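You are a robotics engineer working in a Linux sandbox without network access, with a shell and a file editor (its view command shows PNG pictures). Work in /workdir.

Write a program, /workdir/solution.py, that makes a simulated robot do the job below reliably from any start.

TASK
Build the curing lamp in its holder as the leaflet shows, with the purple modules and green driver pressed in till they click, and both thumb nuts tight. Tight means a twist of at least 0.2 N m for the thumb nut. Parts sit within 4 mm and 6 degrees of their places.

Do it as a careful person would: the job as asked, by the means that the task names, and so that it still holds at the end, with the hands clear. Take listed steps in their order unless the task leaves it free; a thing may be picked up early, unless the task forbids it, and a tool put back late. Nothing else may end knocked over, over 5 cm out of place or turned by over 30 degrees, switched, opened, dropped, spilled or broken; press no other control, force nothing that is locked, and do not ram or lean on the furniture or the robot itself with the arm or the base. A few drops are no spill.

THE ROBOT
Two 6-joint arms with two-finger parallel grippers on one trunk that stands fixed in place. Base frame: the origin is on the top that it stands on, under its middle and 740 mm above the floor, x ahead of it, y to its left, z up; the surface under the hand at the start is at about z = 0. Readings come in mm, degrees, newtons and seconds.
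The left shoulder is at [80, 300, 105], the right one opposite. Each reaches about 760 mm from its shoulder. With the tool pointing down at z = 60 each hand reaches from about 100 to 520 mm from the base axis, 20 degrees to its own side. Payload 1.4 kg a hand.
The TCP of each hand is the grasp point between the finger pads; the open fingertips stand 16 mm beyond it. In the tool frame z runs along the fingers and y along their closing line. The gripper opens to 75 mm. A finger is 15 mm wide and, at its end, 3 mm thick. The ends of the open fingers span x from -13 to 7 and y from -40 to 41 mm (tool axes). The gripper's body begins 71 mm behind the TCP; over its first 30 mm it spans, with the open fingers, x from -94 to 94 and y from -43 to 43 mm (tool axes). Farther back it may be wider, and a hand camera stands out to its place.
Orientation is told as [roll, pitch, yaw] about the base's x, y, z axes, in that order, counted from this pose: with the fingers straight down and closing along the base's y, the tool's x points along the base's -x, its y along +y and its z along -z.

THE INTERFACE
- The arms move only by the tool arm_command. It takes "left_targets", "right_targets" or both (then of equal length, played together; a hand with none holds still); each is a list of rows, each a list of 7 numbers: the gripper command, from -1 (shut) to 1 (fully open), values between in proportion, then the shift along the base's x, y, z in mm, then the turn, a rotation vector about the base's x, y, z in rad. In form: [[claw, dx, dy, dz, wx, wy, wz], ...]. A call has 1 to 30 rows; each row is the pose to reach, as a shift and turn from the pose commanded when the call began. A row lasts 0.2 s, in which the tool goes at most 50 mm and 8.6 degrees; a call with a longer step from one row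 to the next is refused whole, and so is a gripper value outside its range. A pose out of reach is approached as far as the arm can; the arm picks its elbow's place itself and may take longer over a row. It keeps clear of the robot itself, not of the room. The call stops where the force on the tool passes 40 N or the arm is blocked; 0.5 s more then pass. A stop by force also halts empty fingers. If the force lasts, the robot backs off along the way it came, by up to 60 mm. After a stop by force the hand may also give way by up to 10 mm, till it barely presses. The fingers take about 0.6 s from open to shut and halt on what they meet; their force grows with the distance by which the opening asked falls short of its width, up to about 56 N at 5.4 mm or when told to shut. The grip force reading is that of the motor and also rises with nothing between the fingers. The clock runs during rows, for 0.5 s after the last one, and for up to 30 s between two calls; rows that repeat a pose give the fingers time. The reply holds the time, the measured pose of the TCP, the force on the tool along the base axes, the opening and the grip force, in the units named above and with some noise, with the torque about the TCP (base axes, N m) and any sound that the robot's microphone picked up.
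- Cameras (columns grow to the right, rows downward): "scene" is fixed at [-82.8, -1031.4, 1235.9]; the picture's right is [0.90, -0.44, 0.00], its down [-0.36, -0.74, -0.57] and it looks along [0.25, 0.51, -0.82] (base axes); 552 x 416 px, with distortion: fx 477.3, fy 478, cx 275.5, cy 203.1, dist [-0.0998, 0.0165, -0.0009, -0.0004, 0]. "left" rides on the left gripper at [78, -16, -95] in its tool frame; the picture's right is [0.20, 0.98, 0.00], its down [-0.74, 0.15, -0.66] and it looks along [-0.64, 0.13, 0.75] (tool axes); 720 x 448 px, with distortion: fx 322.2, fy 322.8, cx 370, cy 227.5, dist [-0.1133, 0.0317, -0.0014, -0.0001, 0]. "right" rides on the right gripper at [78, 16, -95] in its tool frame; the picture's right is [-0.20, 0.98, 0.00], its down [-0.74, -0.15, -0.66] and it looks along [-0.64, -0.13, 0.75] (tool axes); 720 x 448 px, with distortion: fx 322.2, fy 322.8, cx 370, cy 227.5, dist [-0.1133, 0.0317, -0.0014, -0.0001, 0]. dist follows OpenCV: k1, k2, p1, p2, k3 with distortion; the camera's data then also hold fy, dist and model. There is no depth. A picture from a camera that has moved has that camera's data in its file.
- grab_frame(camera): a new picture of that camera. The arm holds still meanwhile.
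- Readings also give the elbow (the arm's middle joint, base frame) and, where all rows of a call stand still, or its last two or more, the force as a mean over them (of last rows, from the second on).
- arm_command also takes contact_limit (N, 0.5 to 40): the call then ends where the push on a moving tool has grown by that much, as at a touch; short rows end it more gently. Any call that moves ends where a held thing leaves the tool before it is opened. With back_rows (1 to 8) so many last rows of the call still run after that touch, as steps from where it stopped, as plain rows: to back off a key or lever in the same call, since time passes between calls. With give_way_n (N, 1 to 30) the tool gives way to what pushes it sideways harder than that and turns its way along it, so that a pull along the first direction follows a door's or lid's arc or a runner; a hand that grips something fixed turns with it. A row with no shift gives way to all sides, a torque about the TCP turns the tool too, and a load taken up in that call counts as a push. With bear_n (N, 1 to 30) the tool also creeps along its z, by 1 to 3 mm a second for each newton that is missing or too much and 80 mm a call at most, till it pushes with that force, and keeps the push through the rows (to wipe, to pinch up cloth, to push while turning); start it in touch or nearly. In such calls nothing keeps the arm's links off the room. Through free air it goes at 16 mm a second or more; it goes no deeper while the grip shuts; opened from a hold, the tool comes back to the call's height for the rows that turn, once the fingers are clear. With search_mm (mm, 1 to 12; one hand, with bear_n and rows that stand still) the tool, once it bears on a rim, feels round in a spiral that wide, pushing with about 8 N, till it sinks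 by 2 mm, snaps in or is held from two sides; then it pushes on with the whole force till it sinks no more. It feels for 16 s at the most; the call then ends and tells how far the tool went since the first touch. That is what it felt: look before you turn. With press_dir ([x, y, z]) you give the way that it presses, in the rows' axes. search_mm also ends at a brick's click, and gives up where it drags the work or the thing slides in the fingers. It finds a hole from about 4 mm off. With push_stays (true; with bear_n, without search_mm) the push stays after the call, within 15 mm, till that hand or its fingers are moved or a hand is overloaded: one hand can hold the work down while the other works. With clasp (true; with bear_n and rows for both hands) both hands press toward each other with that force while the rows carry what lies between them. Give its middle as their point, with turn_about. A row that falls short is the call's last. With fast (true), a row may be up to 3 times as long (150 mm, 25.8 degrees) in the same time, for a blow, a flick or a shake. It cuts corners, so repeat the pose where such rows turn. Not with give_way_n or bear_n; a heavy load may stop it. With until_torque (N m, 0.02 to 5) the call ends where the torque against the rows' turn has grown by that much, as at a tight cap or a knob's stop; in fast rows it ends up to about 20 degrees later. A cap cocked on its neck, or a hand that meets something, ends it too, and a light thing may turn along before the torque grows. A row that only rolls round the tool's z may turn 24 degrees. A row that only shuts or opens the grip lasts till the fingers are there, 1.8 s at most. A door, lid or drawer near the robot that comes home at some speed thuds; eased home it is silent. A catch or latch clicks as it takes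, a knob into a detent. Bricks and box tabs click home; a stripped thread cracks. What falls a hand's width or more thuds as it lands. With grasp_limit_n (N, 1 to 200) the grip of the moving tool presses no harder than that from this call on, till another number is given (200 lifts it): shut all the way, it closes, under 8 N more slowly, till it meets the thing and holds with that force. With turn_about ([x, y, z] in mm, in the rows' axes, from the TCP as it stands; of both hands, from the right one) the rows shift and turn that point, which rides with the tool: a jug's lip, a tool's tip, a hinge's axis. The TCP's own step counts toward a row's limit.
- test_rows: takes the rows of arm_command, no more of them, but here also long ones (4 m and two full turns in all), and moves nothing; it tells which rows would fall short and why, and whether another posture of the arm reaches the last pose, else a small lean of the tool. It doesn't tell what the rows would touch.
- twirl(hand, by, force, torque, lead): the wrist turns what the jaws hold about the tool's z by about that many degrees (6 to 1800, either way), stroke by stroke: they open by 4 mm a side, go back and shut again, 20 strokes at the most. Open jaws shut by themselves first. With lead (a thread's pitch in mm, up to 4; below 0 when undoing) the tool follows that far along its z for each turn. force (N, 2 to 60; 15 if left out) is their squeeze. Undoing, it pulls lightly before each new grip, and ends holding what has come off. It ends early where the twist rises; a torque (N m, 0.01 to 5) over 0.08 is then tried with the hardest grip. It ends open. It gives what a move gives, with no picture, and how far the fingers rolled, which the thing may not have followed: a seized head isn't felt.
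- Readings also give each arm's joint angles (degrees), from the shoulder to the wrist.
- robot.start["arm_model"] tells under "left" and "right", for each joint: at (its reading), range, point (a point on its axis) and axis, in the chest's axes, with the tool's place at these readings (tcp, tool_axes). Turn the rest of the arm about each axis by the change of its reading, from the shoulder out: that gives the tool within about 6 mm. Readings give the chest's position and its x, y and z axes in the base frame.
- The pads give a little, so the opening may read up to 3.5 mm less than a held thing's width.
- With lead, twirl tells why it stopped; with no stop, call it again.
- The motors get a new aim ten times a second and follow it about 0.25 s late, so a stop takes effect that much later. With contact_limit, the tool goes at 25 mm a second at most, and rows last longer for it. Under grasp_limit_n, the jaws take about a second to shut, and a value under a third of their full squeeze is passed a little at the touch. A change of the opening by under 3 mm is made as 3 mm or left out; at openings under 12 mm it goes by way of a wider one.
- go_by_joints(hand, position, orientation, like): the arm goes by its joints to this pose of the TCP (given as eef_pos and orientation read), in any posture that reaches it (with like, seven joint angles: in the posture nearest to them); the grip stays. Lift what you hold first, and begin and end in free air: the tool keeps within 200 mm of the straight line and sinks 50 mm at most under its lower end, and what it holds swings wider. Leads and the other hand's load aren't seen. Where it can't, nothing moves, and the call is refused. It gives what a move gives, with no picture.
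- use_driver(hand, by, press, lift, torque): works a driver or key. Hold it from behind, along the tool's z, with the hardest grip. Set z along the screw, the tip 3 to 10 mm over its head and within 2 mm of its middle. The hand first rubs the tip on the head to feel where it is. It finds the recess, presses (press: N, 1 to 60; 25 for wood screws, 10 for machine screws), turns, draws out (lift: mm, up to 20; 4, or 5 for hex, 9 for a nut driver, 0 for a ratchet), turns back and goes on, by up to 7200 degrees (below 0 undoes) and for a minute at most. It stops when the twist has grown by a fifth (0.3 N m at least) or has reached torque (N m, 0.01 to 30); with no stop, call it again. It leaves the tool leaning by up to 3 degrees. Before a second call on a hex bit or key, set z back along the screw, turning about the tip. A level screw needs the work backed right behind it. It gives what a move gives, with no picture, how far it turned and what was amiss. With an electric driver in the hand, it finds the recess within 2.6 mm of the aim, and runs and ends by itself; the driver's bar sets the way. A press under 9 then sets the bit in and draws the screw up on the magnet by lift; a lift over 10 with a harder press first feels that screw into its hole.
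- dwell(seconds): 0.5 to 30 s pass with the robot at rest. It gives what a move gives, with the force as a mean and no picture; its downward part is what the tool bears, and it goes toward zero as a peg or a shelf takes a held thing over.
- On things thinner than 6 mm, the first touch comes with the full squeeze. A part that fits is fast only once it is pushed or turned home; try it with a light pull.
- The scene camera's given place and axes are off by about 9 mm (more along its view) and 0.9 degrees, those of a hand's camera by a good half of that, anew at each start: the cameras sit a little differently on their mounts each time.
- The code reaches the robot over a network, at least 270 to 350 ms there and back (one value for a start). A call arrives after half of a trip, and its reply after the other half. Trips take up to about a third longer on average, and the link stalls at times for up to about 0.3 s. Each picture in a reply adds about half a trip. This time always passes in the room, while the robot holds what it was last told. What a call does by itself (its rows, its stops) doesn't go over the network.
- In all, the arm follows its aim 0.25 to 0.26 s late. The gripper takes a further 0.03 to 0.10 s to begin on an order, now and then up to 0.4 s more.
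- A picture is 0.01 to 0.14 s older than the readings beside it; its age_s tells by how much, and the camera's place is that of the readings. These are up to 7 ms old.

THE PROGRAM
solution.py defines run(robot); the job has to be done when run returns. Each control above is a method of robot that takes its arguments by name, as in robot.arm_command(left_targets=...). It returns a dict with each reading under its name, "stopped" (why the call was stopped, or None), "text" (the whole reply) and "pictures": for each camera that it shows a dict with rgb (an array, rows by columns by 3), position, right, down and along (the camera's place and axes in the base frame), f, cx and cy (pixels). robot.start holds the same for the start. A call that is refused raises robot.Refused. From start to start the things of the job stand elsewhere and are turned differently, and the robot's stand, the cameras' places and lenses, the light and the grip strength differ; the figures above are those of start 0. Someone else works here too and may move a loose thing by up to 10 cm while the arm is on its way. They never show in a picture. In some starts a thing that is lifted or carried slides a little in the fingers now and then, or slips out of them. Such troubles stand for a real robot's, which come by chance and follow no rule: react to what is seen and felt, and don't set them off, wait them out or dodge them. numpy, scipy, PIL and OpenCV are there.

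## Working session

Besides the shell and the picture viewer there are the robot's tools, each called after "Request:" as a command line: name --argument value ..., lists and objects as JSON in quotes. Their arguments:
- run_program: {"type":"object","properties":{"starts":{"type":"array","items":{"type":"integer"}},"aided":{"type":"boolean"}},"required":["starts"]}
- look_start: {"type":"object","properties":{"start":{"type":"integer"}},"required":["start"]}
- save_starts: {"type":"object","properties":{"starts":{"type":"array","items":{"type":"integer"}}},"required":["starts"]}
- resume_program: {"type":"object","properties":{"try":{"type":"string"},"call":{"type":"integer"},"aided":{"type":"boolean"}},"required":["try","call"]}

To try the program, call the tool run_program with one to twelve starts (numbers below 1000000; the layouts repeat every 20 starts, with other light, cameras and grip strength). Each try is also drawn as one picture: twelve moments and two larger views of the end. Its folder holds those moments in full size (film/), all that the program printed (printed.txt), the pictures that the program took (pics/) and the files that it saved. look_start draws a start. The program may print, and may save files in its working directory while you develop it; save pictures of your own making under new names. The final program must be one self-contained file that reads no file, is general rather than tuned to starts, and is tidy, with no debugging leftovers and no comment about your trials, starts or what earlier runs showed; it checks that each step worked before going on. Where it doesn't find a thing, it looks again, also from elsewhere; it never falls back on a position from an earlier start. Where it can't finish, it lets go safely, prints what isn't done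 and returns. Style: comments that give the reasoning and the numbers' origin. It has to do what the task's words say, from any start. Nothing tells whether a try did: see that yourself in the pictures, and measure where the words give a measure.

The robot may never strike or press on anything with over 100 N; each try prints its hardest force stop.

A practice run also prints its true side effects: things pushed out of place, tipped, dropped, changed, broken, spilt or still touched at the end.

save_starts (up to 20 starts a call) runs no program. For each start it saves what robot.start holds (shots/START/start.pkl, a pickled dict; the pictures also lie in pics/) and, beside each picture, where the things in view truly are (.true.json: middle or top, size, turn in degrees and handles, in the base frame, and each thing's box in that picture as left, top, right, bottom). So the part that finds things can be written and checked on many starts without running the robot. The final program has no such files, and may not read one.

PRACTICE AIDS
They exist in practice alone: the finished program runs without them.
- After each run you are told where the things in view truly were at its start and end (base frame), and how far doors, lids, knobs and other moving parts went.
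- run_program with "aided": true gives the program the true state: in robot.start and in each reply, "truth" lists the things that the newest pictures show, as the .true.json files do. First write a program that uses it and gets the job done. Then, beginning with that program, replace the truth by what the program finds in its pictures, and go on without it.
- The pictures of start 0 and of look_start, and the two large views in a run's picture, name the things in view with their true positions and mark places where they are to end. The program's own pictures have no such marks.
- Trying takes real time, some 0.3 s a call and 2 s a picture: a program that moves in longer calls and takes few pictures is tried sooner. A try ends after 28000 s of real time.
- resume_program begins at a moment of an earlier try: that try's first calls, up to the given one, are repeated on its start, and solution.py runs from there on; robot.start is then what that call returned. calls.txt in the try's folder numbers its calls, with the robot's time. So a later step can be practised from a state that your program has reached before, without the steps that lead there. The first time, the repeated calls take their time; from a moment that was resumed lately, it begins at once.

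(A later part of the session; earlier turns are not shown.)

```bash
cd /workdir && ls -la . src runs && cat src/a_geom.py src/b_shape.py src/d_picture.py shapes_dev.py
```

```text
.:
total 200
drwxr-xr-x  8 agent agent   4096 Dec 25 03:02 .
drwxr-xr-x 22 root  root    4096 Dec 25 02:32 ..
-rw-r--r--  1 agent agent    749 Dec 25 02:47 a1.py
-rw-r--r--  1 agent agent 116550 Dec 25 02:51 ba1.pkl
-rw-r--r--  1 agent agent   5884 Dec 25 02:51 ba_base.py
-rw-r--r--  1 agent agent    749 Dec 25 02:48 crop.py
-rw-r--r--  1 agent agent   2674 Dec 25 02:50 edge0.py
-rw-r--r--  1 agent agent   1574 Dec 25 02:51 kcal0.py
-rw-r--r--  1 agent agent   2525 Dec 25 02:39 kin0.py
-rw-r--r--  1 agent agent    884 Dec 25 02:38 mont.py
drwxr-xr-x  2 agent agent   4096 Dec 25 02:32 pics
drwxr-xr-x  7 agent agent   4096 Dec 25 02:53 runs
-rw-r--r--  1 agent agent    875 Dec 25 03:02 shapes_dev.py
drwxr-xr-x 22 agent agent   4096 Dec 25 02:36 shots
-rw-r--r--  1 agent agent    446 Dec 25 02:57 show.py
-rw-r--r--  1 agent agent   5938 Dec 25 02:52 solution.py
drwxr-xr-x  2 agent agent   4096 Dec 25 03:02 src
drwxr-xr-x  3 agent agent   4096 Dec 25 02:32 start0
drwxr-xr-x  2 agent agent   4096 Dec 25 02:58 v
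-rw-r--r--  1 agent agent   1601 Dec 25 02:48 vis0.py

runs:
total 28
drwxr-xr-x 7 agent agent 4096 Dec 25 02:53 .
drwxr-xr-x 8 agent agent 4096 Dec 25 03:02 ..
drwxr-xr-x 3 agent agent 4096 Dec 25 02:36 002_start1
drwxr-xr-x 4 agent agent 4096 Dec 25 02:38 003_start0
drwxr-xr-x 4 agent agent 4096 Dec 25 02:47 004_start0
drwxr-xr-x 4 agent agent 4096 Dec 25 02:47 004_start3
drwxr-xr-x 4 agent agent 4096 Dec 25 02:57 005_start18

src:
total 44
drwxr-xr-x 2 agent agent 4096 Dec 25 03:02 .
drwxr-xr-x 8 agent agent 4096 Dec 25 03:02 ..
-rw-r--r-- 1 agent agent 1697 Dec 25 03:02 a_geom.py
-rw-r--r-- 1 agent agent 7068 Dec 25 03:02 b_shape.py
-rw-r--r-- 1 agent agent 6652 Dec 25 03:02 d_picture.py
-rw-r--r-- 1 agent agent 1476 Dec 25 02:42 e1.py
-rw-r--r-- 1 agent agent 2611 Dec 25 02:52 e2.py
-rw-r--r-- 1 agent agent 1920 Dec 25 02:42 explib.py
-rw-r--r-- 1 agent agent 1407 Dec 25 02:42 kin0.py
import cv2
import numpy as np
from scipy.spatial import ConvexHull
from scipy.spatial.transform import Rotation

# ---------------------------------------------------------------------------
# Rigid frames (4 x 4 matrices, millimetres)
# ---------------------------------------------------------------------------

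X, Y, Z = np.eye(3)
DEG = np.pi / 180


def turn(vector):
    """Rotation matrix of a rotation vector in rad."""
    return cv2.Rodrigues(np.asarray(vector, float))[0]


def turn_vector(rotation):
    return Rotation.from_matrix(rotation).as_rotvec()


def frame(place=(0, 0, 0), rotation=np.eye(3)):
    pose = np.eye(4)
    pose[:3, :3], pose[:3, 3] = rotation, place
    return pose


def upright(place, yaw=0.0):
    return frame(place, turn(Z * yaw * DEG))


def inverse(pose):
    return frame(-pose[:3, :3].T @ pose[:3, 3], pose[:3, :3].T)


def apply(pose, points):
    return np.asarray(points, float) @ pose[:3, :3].T + pose[:3, 3]


def nudge(step):
    """Frame of a small step: three shifts in mm and three turns in degrees."""
    return frame(step[:3], turn(np.asarray(step[3:], float) * DEG))


def step_of(pose):
    return np.r_[pose[:3, 3], turn_vector(pose[:3, :3]) / DEG]


def shifted(pose, shift):
    return frame(pose[:3, 3] + shift, pose[:3, :3])


def yaw_of(pose):
    return np.arctan2(pose[1, 0] - pose[0, 1], pose[0, 0] + pose[1, 1]) / DEG


def tilt_of(pose):
    return np.arccos(np.clip(pose[2, 2], -1, 1)) / DEG


def wrap(angle, period=360):
    return (angle + period / 2) % period - period / 2


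def unit(vector):
    return vector / (np.linalg.norm(vector, axis=-1, keepdims=True) + 1e-12)


def dot(a, b):
    return np.sum(a * b, axis=-1)


# ---------------------------------------------------------------------------
# Shapes: what a thing fills, and the edges by which a camera knows it
# ---------------------------------------------------------------------------

# Colour weights (red, green, blue). An edge names the weights whose sum rises
# as one steps over it, out of the thing or the mark.
DARK = np.array([1, 1, 1]) / 3
BRIGHT = -DARK
GOLD = np.array([-0.5, -0.3, 0.8])
ORANGE = np.array([-0.8, 0.0, 0.8])
PURPLE = np.array([-0.5, 1.0, -0.5])
GREEN = np.array([0.6, -1.0, 0.4])
ON_BLUE = np.array([-0.8, 0.0, 0.8])
ANY = np.zeros(3)  # a step of either sign and any colour


class Shape:
    """Convex solids and sample points on edges, in the thing's own frame.

    A sample has a place, a tangent, an outward direction, the normals of the
    two faces that meet there, and colour weights. It shows as an outline where
    just one of the faces is turned to the eye. A mark on a face gives that
    face's normal and a zero vector, so the same rule serves for both.
    """

    def __init__(self, spacing=4.0):
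        self.spacing = spacing
        self.samples = np.zeros((0, 6, 3))
        self.solids = []
        self.corners = []
        self.rollers = []

    def add(self, *fields):
        self.samples = np.concatenate([self.samples, np.stack(np.broadcast_arrays(*fields), 1)])

    def line(self, start, end, face, other, colour, out=None):
        start, end = np.array(start, float), np.array(end, float)
        length = np.linalg.norm(end - start)
        count = max(2, int(length / self.spacing))
        margin = min(0.3, 1.5 / length)  # corners are blurred in a picture
        along = np.linspace(margin, 1 - margin, count)[:, None]
        out = face + other if out is None else out
        self.add(start + along * (end - start), (end - start) / length, out, face, other, colour)

    def circle(self, middle, radius, colour, face=Z, hollow=False, mark=False):
        """The edge between a flat face and a round wall, or a round mark."""
        count = max(12, int(2 * np.pi * radius / self.spacing))
        angle = np.arange(count)[:, None] * 2 * np.pi / count
        first = Z if abs(face[2]) < 0.5 else Y
        radial = np.cos(angle) * np.cross(first, face) + np.sin(angle) * first
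        wall = -radial if hollow else radial
        self.add(middle + radius * radial, np.cross(face, radial), wall if mark else wall + face,
                 face, 0 * wall if mark else wall, colour)

    def rectangle(self, middle, half, colour, face=Z, hollow=False, mark=False):
        """The same for a level rectangle."""
        for out, across in ((X, Y), (-X, Y), (Y, X), (-Y, X)):
            centre = middle + out * (np.abs(out[:2]) @ half)
            reach = across * (across[:2] @ half)
            wall = -out if hollow else out
            self.line(centre - reach, centre + reach, face, 0 * wall if mark else wall, colour,
                      wall if mark else None)

    def fill(self, corners):
        """Adds the convex hull of the corners as a solid."""
        planes = ConvexHull(corners).equations
        self.solids.append(planes[np.unique(planes.round(4), axis=0, return_index=True)[1]])
        self.corners.append(np.array(corners, float))

    def box(self, low, high, colour=None):
        low, high = np.minimum(low, high).astype(float), np.maximum(low, high).astype(float)
        self.fill([np.where(pick, high, low) for pick in np.ndindex(2, 2, 2)])
        if colour is None:
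            return
        for along in range(3):
            first, second = (along + 1) % 3, (along + 2) % 3
            for a, b in np.ndindex(2, 2):
                start = low.copy()
                start[first], start[second] = (low, high)[a][first], (low, high)[b][second]
                end = start.copy()
                end[along] = high[along]
                self.line(start, end, (2 * a - 1) * np.eye(3)[first], (2 * b - 1) * np.eye(3)[second], colour)

    def roller(self, start, end, radius, colour=None, ends=True, solid=True):
        """A cylinder. Where its sides show depends on the eye, so they are kept apart."""
        start, end = np.array(start, float), np.array(end, float)
        axis = unit(end - start)
        if solid:
            angle = np.arange(12)[:, None] * np.pi / 6
            first = Z if abs(axis[2]) < 0.5 else Y
            ring = radius * (np.cos(angle) * np.cross(first, axis) + np.sin(angle) * first)
            self.fill(np.r_[start + ring, end + ring])
        if colour is not None:
            self.rollers.append((start, end, radius, colour))
            if ends:
                self.circle(start, radius, colour, -axis)
                self.circle(end, radius, colour, axis)

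    def seen_from(self, eye):
        """Samples that show from this eye: places, tangents, outward directions, colours."""
        sides = Shape(self.spacing)
        for start, end, radius, colour in self.rollers:
            axis = unit(end - start)
            across = eye - start - axis * dot(eye - start, axis)
            share = min(radius / np.linalg.norm(across), 1.0)
            toward = unit(across)
            for sign in (-1, 1):
                out = share * toward + sign * np.sqrt(1 - share ** 2) * np.cross(axis, toward)
                sides.line(start + radius * out, end + radius * out, toward, -toward, colour, out)
        place, tangent, out, face, other, colour = np.concatenate([self.samples, sides.samples]).transpose(1, 0, 2)
        keep = (dot(face, eye - place) > 0) != (dot(other, eye - place) > 0)
        place, tangent, out, face, other, colour = (a[keep] for a in (place, tangent, out, face, other, colour))
        # A mark only needs a free view. An outline also needs something other
        # than the thing itself behind it, or it has no contrast.
        mark = ~other.any(axis=1)
        beside = unit(np.cross(tangent, eye - place))
        beside *= np.sign(dot(beside, out))[:, None]
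        probe = np.where(mark[:, None], place + 0.5 * face, place + beside)
        keep = ~self.blocks(eye, probe, np.where(mark, 1.0, 9.0))
        return place[keep], tangent[keep], beside[keep], colour[keep]

    def blocks(self, eye, points, reach=1.0, margin=0.0):
        """Whether the line of sight to each point (reach: how far along it) meets a solid."""
        hidden = np.zeros(len(points), bool)
        for planes in self.solids:
            room = margin - planes[:, :3] @ eye - planes[:, 3]
            rate = (points - eye) @ planes[:, :3].T
            cross = room / np.where(np.abs(rate) < 1e-9, 1e-9, rate)
            enter = np.where(rate <= -1e-9, cross, 0).max(axis=1, initial=0)
            leave = np.where(rate > -1e-9, cross, np.inf).min(axis=1)
            hidden |= enter < np.minimum(leave, reach)
        return hidden

    def distance(self, points):
        """Distance of points from the solids; below zero inside, and never too large."""
        return np.min([(points @ planes[:, :3].T + planes[:, 3]).max(axis=-1) for planes in self.solids], axis=0)


# ---------------------------------------------------------------------------
# Pictures, and fitting a shape to one
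# ---------------------------------------------------------------------------

GAMMA = 1.0


class Picture:
    """A picture with its lens. Points are given in the camera's own frame."""

    def __init__(self, data):
        self.rgb = data['rgb'].astype(np.float32)
        self.light = 255 * (self.rgb / 255) ** GAMMA
        self.size = np.array(self.rgb.shape[1::-1])
        self.focal = np.array([data['f'], data.get('fy', data['f'])])
        self.centre = np.array([data['cx'], data['cy']])
        self.lens = data.get('dist', np.zeros(5))
        axes = np.array([data['right'], data['down'], data['along']]).T
        self.told = frame(data['position'], Rotation.from_matrix(axes).as_matrix())

    def bend(self, flat):
        k1, k2, p1, p2, k3 = self.lens
        x, y = flat[..., 0], flat[..., 1]
        r2 = np.minimum(x * x + y * y, 3.0)  # the polynomial only holds inside the picture
        gain = 1 + r2 * (k1 + r2 * (k2 + r2 * k3))
        return np.stack([x * gain + 2 * p1 * x * y + p2 * (r2 + 2 * x * x),
                         y * gain + 2 * p2 * x * y + p1 * (r2 + 2 * y * y)], axis=-1)

    def pixels(self, points):
        flat = np.clip(points[..., :2] / np.maximum(points[..., 2:], 1e-3), -9, 9)
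        return self.bend(flat) * self.focal + self.centre

    def rays(self, pixels):
        bent = (np.asarray(pixels, float) - self.centre) / self.focal
        flat = bent.copy()
        for _ in range(10):
            flat += bent - self.bend(flat)
        return np.concatenate([flat, np.ones_like(flat[..., :1])], axis=-1)

    def inside(self, pixels, border=4):
        return np.all((pixels > border) & (pixels < self.size - 1 - border), axis=-1)

    def outline(self, shape, pose, covers):
        """The shape's samples that this picture should show, with pixels and normals.

        covers lists (shape, pose) of what may stand in the way, in the camera's frame too.
        """
        place, tangent, out, colour = shape.seen_from(inverse(pose)[:3, 3])
        points = apply(pose, place)
        pixels = self.pixels(points)
        keep = self.inside(pixels) & (points[:, 2] > 15)
        for cover, where in covers:
            back = inverse(where)
            keep[keep] = ~cover.blocks(back[:3, 3], apply(back, points[keep]), margin=1.0)
        place, tangent, out, colour, pixels = (a[keep] for a in (place, tangent, out, colour, pixels))
        along = unit(self.pixels(apply(pose, place + 0.1 * tangent)) - pixels)
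        normal = along[:, ::-1] * [-1, 1]
        normal *= np.sign(dot(normal, self.pixels(apply(pose, place + 0.1 * out)) - pixels))[:, None]
        return place, pixels, normal, colour

    def find_edges(self, pixels, normal, colour, reach):
        """Offset along each normal of the best step of the right colour, and its height."""
        pitch = 0.5
        offsets = np.arange(-reach - 1.5, reach + 1.6, pitch)
        spots = (pixels[:, None, None] + offsets[:, None, None] * normal[:, None, None]
                 + np.array([-1.5, 0, 1.5])[:, None] * (normal[:, ::-1] * [-1, 1])[:, None, None])
        spots = spots.reshape(len(pixels), -1, 2).astype(np.float32)
        profile = cv2.remap(self.light, spots[..., 0], spots[..., 1], cv2.INTER_CUBIC,
                            borderMode=cv2.BORDER_REPLICATE).reshape(len(pixels), -1, 3, 3).mean(axis=2)
        rise = profile[:, 4:] - profile[:, :-4]
        offsets = offsets[2:-2]
        rise = np.where(colour.any(axis=1)[:, None], dot(rise, colour[:, None]), np.sqrt((rise ** 2).mean(axis=2)))
        peak = (rise[:, 1:-1] >= rise[:, :-2]) & (rise[:, 1:-1] > rise[:, 2:]) & (rise[:, 1:-1] > 0)
        # The root keeps a strong edge far off from outbidding a fair one close by.
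        merit = peak * np.sqrt(np.abs(rise[:, 1:-1])) * np.exp(-0.5 * (offsets[1:-1] / reach) ** 2)
        row, best = np.arange(len(pixels)), merit.argmax(axis=1) + 1
        before, height, after = rise[row, best - 1], rise[row, best], rise[row, best + 1]
        fine = np.clip(0.5 * (before - after) / (before - 2 * height + after - 1e-9), -0.5, 0.5)
        return offsets[best] + pitch * fine, np.where(peak.any(axis=1), height, 0)


class Fit:
    """A shape's pose in a picture's camera frame, from its edges and what was expected.

    spread gives the standard deviations of the expectation (mm and degrees, in
    the shape's axes). The result holds the pose, the information that the
    edges alone gave (with the step to their own optimum weighted by it), and
    the share of the expected edges that were there.
    """

    MIN_STEP = 4.0  # grey levels; the grain of the cameras stays below this
    NOISE = 1.5     # px a sample; far above its scatter, as neighbours err alike

    def __init__(self, picture, shape, expected, spread, covers=(), reach=6, start=None):
        self.pose = expected if start is None else start
        self.information, self.pull = np.zeros((6, 6)), np.zeros(6)
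        self.share, self.count = 0.0, 0
        prior = np.diag(1 / np.asarray(spread, float) ** 2)
        for span in [r for r in (20, 14, 9, 6, 4, 3) if r <= reach] + [2, 2]:
            place, pixels, normal, colour = picture.outline(shape, self.pose, covers)
            if len(place) < 8:
                self.share, self.count = 0.0, 0
                return
            offset, height = picture.find_edges(pixels, normal, colour, span)
            trust = np.clip(height / self.MIN_STEP - 1, 0, 2) / 2
            goal = pixels + offset[:, None] * normal
            slope = np.stack([dot(picture.pixels(apply(self.pose @ nudge(step), place)) - pixels, normal) / 0.01
                              for step in 0.01 * np.eye(6)], axis=1)
            for scale in (span, span / 2, span / 4, span / 4):
                miss = dot(goal - picture.pixels(apply(self.pose, place)), normal)
                weight = trust / (1 + (miss / scale) ** 2) ** 2 / self.NOISE ** 2
                self.information = slope.T @ (slope * weight[:, None])
                self.pull = slope.T @ (weight * miss)
                step = np.linalg.solve(self.information + prior,
                                       self.pull - prior @ step_of(inverse(expected) @ self.pose))
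                self.pose = self.pose @ nudge(step)
                self.pull -= self.information @ step
        self.found = (trust > 0) & (np.abs(miss) < 1.0)
        self.place, self.goal, self.normal, self.miss = place, goal, normal, miss
        self.count = int(self.found.sum())
        self.share = self.count / len(place)


exec(open('/workdir/src/a_geom.py').read());exec(open('/workdir/src/b_shape.py').read());exec(open('/workdir/src/d_picture.py').read())
import pickle
np.set_printoptions(precision=2,suppress=True,linewidth=200)
V=lambda *a:np.array(a,float)
G={}
G['lamp']=dict(zt=45.5,y0=20.7,pitch=40,gro=7.8,gri=4.9,ro=15.85,ri=12.76,rh=3.75,dy=-104.44,fxo=25.65,fyo=16.5,fxi=23,fyi=14.15,fh=4.6,px=10.5,pa=2.33,pb=6.85,hx=45.2,hy=155.8,hz=5.1,sy=78,sr=3,tx=27.75,ty=124.7,sz=113)
def lamp(g):
    s=Shape(3);zt=g['zt']
    s.box((-g['tx']+.3,-g['ty']+.3,5),(g['tx']-.3,g['ty']-.3,zt-.1))
    for k in(-1,0,1):
        c=V(0,g['y0']+k*g['pitch'],zt)
        s.circle(c+.2*Z,g['gro'],GOLD,mark=True);s.circle(c+.2*Z,g['gri'],GOLD,hollow=True,mark=True)
        for r,ho in((g['ro'],False),(g['ri'],True)):
            s.circle(c,r,DARK,-Z,ho);s.circle(c+g['rh']*Z,r,DARK,Z,ho)
    return s
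```

```bash
cd /workdir && cat src/kin0.py src/explib.py src/e2.py show.py mont.py crop.py vis0.py
```

```text
import numpy as np, pickle, re, ast
from scipy.spatial.transform import Rotation as Rot
D=np.diag([-1.,1,-1])
class Kin:
    def __init__(s,m,chest):
        idx=[i for i,a in enumerate(m['axis']) if np.linalg.norm(a)>.5]
        s.idx=idx
        s.q0=np.array(m['at'])[idx]; s.lim=np.array(m['range'])[idx]
        s.pt=np.array(m['point'])[idx]+chest; s.ax=np.array(m['axis'])[idx]; s.ax/=np.linalg.norm(s.ax,axis=1)[:,None]
        s.p0=np.array(m['tcp'])+chest; s.R0=Rot.from_matrix(np.array(m['tool_axes']).T).as_matrix()
    def fk(s,q,jac=False):
        R=np.eye(3);t=np.zeros(3);P=[];A=[]
        for i in range(6):
            P.append(R@s.pt[i]+t);A.append(R@s.ax[i])
            Ri=Rot.from_rotvec(s.ax[i]*np.radians(q[i]-s.q0[i])).as_matrix()
            t=t+R@(s.pt[i]-Ri@s.pt[i]);R=R@Ri
        p=R@s.p0+t;Rt=R@s.R0
        if not jac: return p,Rt
        A=np.array(A);P=np.array(P)
        return p,Rt,np.vstack([np.cross(A,p-P).T,A.T])
    def ik(s,p,R,q=None):
        q=(s.q0 if q is None else q).copy()
        W=np.array([1,1,1,200,200,200.])
        for it in range(60):
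            pp,RR,J=s.fk(q,True)
            e=np.r_[p-pp,Rot.from_matrix(R@RR.T).as_rotvec()]*W
            if np.linalg.norm(e)<.05: return q,True
            J=J*W[:,None]
            dq=np.degrees(np.linalg.solve(J.T@J+25*np.eye(6),J.T@e))
            q+=dq*min(1,20/np.abs(dq).max())
        return q,False
class Ex:
    """exploration helper: tracks the commanded pose"""
    def __init__(s,robot):
        s.robot=robot; s.r=robot.start; s.log=[]
        s.kin={h:Kin(robot.start['arm_model'][h],np.array([0,0,105.])) for h in('left','right')}
        s.cmd={h:s.pose(h) for h in s.kin}; s.grip={h:1.0 for h in s.kin}
        s.log.append(('start',dict(robot.start)))
    def pose(s,h):
        return np.array(s.r[h+'_eef_pos']),Rot.from_euler('xyz',s.r[h+'_orientation'],degrees=True).as_matrix()@D
    def q(s,h): return np.array(s.r[h+'_joint angles'])[s.kin[h].idx]
    def ok(s,h,p,R):
        k=s.kin[h]; q,ok=k.ik(np.array(p,float),R,s.q(h))
        return ok and np.all(q>k.lim[:,0]+1) and np.all(q<k.lim[:,1]-1)
    def rows(s,h,rows,**kw):
        rows=[[float(x) for x in q] for q in rows]
        r=s.robot.arm_command(**{h+'_targets':rows},**kw); s.r=r
        p,R=s.cmd[h]; s.cmd[h]=(p+rows[-1][1:4],Rot.from_rotvec(rows[-1][4:]).as_matrix()@R)
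        s.log.append(('move',h,rows,kw,s.cmd[h],dict(r)))
        if r['stopped'] or 'out of reach' in r['text']: print('!!',r['stopped'],[l for l in r['text'].split('\n') if 'reach' in l])
        return r
    def go(s,h,p,R,hold=2,v=35,**kw):
        p0,R0=s.cmd[h]; d=np.array(p)-p0; w=Rot.from_matrix(R@R0.T).as_rotvec()
        n=int(max(np.linalg.norm(d)/v,np.degrees(np.linalg.norm(w))/7))+1
        if n>27:
            s.go(h,p0+d/2,Rot.from_rotvec(w/2).as_matrix()@R0,0,v,**kw); return s.go(h,p,R,hold,v,**kw)
        rows=[[s.grip[h],*(d*(i+1)/n),*(w*(i+1)/n)] for i in range(n)]
        return s.rows(h,rows+[rows[-1]]*hold,**kw)
    def look(s,c,tag=''):
        r=s.robot.grab_frame(camera=c); s.log.append(('pic',c,tag,dict(s.r),r['pictures'][c],r.get('truth'))); return r['pictures'][c]
    def save(s): pickle.dump(s.log,open('log.pkl','wb'))
def ori(yaw,lean=0,roll=0):
    return Rot.from_euler('xyz',[roll,-lean,yaw],degrees=True).as_matrix()@D
def run(robot):
    e=Ex(robot)
    def view(h,p,yaw,lean,tag):
        p=np.array(p,float)
        if not e.ok(h,p,ori(yaw,lean)): print('skip',p,yaw,lean); return
        e.go(h,p,ori(yaw,lean)); e.look(h,tag)
    def at(h,c,z,yaw,lean,tag,ahead=0):
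        u=np.array([np.cos(np.radians(yaw)),np.sin(np.radians(yaw))])
        view(h,[*(np.array(c)+ahead*u),z],yaw,lean,tag)
    h='left'
    e.go(h,[340,300,140],ori(0,0))
    view(h,[300,330,160],0,0,'trayL')
    for g in (1,0.6,0.2,-0.2,-0.6,-1):
        e.grip[h]=g; e.go(h,[400,420,150],ori(0,10),hold=5); e.look(h,'grip')
    e.grip[h]=1
    e.go(h,[330,370,140],ori(0,0))
    hs=(361,366)
    for yaw,lean,ah in ((0,0,30),(40,0,30),(80,0,0),(80,0,70),(80,0,-50),(40,0,0),(0,0,0),(-45,0,30),(-95,0,60),(-95,0,-40),(-45,0,0)):
        at(h,hs,100,yaw,lean,'housing',ah)
    at(h,(300,377),100,-10,0,'refl',0)
    for yaw,lean,ah in ((-10,0,20),(-10,25,-10),(30,0,20),(75,0,20),(30,0,20),(-10,0,10)):
        at(h,(283,379),88 if lean==0 else 75,yaw,lean,'refl',ah)
    at(h,(283,379),65,-10,0,'refl',0)
    for yaw,lean,ah,z in ((-10,0,0,60),(-10,0,0,40),(-10,20,0,50),(20,0,0,55),(60,0,0,60),(20,0,10,70)):
        at(h,(217,391),z,yaw,lean,'mod',ah)
    e.go(h,[260,340,150],ori(0,0))
    for p,yaw,lean in (([300,200,150],-45,0),([310,130,150],-80,5),([330,120,150],-45,5),([310,60,150],-80,5),([340,80,150],-30,10),([300,170,160],-60,5),([300,300,160],0,0)):
        view(h,p,yaw,lean,'base')
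    h='right'
    e.go(h,[340,-300,140],ori(0,0))
    view(h,[320,-280,150],0,0,'trayR')
    hd=(387,-255)
    for yaw,lean,ah in ((10,0,30),(50,0,30),(100,0,0),(100,0,70),(100,0,-50),(50,0,0),(10,0,0),(-35,0,30),(-80,0,60),(-80,0,-40),(-35,0,0)):
        at(h,hd,75,yaw,lean,'hood',ah)
    for yaw,lean,ah in ((10,0,20),(10,20,0),(55,0,20),(100,0,0),(100,0,50),(50,0,0),(-30,0,0),(-80,0,0),(-30,0,0)):
        at(h,(318,-268),75,yaw,lean,'lens',ah)
    for yaw,lean,ah in ((10,0,10),(10,20,-10),(55,0,10),(100,0,10),(50,0,0),(-30,0,10),(-80,0,10),(-30,0,0)):
        at(h,(238,-208),80,yaw,lean,'driver',ah)
    e.go(h,[250,-288,90],ori(0,0))
    for yaw,lean,ah,z in ((10,0,0,60),(10,0,0,45),(10,20,0,55),(-30,0,10,65),(10,0,20,70)):
        at(h,(264,-357),z,yaw,lean,'nut',ah)
    e.go(h,[280,-300,160],ori(0,0))
    for p,yaw,lean in (([300,-120,150],45,0),([310,-60,150],80,5),([330,-40,150],45,8),([310,20,150],80,12),([340,0,150],30,14),([300,-90,160],60,5),([300,-300,160],0,0)):
        view(h,p,yaw,lean,'base')
    for g in (1,0.6,0.2,-0.2,-0.6,-1):
        e.grip[h]=g; e.go(h,[380,-480,150],ori(-30,10),hold=5); e.look(h,'grip')
    e.save()
import sys
from vis0 import *
from mont import mont
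run,tag,out=sys.argv[1:4]
cols=int(sys.argv[4]) if len(sys.argv)>4 else 2
P=pics(run)
sel=[(i,l) for i,l in enumerate(P) if l[2] in tag.split(',')]
if len(sys.argv)>5: sel=[sel[int(k)] for k in sys.argv[5].split(',')]
gam=float(sys.argv[6]) if len(sys.argv)>6 else 1
mont([(255*(l[4]['rgb'][:,:,::-1]/255.)**gam).astype(np.uint8) for i,l in sel],out,cols,labels=[f'{i} {l[2]}' for i,l in sel])
import sys,cv2,numpy as np,os
def mont(files,out,cols=2,scale=1.0,labels=None):
    ims=[]
    for i,f in enumerate(files):
        im=cv2.imread(f) if isinstance(f,str) else f.copy()
        if scale!=1: im=cv2.resize(im,None,fx=scale,fy=scale,interpolation=cv2.INTER_CUBIC if scale>1 else cv2.INTER_AREA)
        lab=labels[i] if labels else (os.path.basename(f) if isinstance(f,str) else str(i))
        cv2.putText(im,lab,(5,18),0,0.55,(0,0,255),2)
        ims.append(im)
    h=max(i.shape[0] for i in ims); w=max(i.shape[1] for i in ims)
    ims=[cv2.copyMakeBorder(i,0,h-i.shape[0],0,w-i.shape[1],cv2.BORDER_CONSTANT) for i in ims]
    while len(ims)%cols: ims.append(np.zeros_like(ims[0]))
    cv2.imwrite(out,np.vstack([np.hstack(ims[i:i+cols]) for i in range(0,len(ims),cols)]))
if __name__=='__main__':
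    mont(sys.argv[4:],sys.argv[1],int(sys.argv[2]),float(sys.argv[3]))
import sys,cv2,numpy as np
def crop(f,x0,y0,x1,y1,s,gamma=1.0,grid=True):
    im=cv2.imread(f) if isinstance(f,str) else f
    c=im[y0:y1,x0:x1]
    if gamma!=1: c=(255*(c/255.)**gamma).astype(np.uint8)
    c=cv2.resize(c,None,fx=s,fy=s,interpolation=cv2.INTER_CUBIC)
    if grid:
        for x in range((x0//20+1)*20,x1,20):
            X=int((x-x0+.5)*s); cv2.line(c,(X,0),(X,6),(0,0,255)); cv2.putText(c,str(x),(X-12,18),0,.38,(0,0,255),1)
        for y in range((y0//20+1)*20,y1,20):
            Y=int((y-y0+.5)*s); cv2.line(c,(0,Y),(6,Y),(0,0,255)); cv2.putText(c,str(y),(8,Y+4),0,.38,(0,0,255),1)
    return c
if __name__=='__main__':
    a=sys.argv
    cv2.imwrite(a[1],crop(a[2],*map(int,a[3:7]),float(a[7]),float(a[8]) if len(a)>8 else 1))
import numpy as np, cv2, pickle
from scipy.spatial.transform import Rotation as Rot
np.set_printoptions(precision=2,suppress=True,linewidth=200)
class Cam:
    def __init__(s,p):
        s.rgb=p['rgb']; s.pos=np.array(p['position'],float)
        s.R=Rot.from_matrix(np.array([p['right'],p['down'],p['along']]).T).as_matrix()  # cam->world
        s.f=np.array([p['f'],p.get('fy',p['f'])]); s.c=np.array([p['cx'],p['cy']]); s.dist=np.array(p['dist'],float)
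    def moved(s,x):
        import copy
        c=copy.copy(s); c.pos=s.pos+x[:3]; c.R=Rot.from_rotvec(x[3:6]).as_matrix()@s.R; return c
    def dis(s,n):
        k1,k2,p1,p2,k3=s.dist; x,y=n[...,0],n[...,1]; r=x*x+y*y
        g=1+r*(k1+r*(k2+r*k3))
        return np.stack([x*g+2*p1*x*y+p2*(r+2*x*x),y*g+p1*(r+2*y*y)+2*p2*x*y],-1)
    def proj(s,P):
        q=(np.asarray(P,float)-s.pos)@s.R
        return s.dis(q[...,:2]/np.maximum(q[...,2:],1))*s.f+s.c
    def ray(s,uv):
        d=(np.asarray(uv,float)-s.c)/s.f; n=d.copy()
        for _ in range(12): n=n+d-s.dis(n)
        return np.concatenate([n,np.ones(n.shape[:-1]+(1,))],-1)@s.R.T
    def plane(s,uv,z):
        r=s.ray(uv); return s.pos+r*((z-s.pos[2])/r[...,2:])
def tri(cams,uvs):
    A=np.zeros((3,3));b=np.zeros(3)
    for c,uv in zip(cams,uvs):
        r=c.ray(uv);r/=np.linalg.norm(r);M=np.eye(3)-np.outer(r,r);A+=M;b+=M@c.pos
    P=np.linalg.solve(A,b)
    return P,np.array([np.linalg.norm(c.proj(P)-uv) for c,uv in zip(cams,uvs)])
def pics(run,cam=None):
    L=pickle.load(open(run+'/log.pkl','rb'))
    return [l for l in L if l[0]=='pic' and (cam is None or l[1]==cam)]
```

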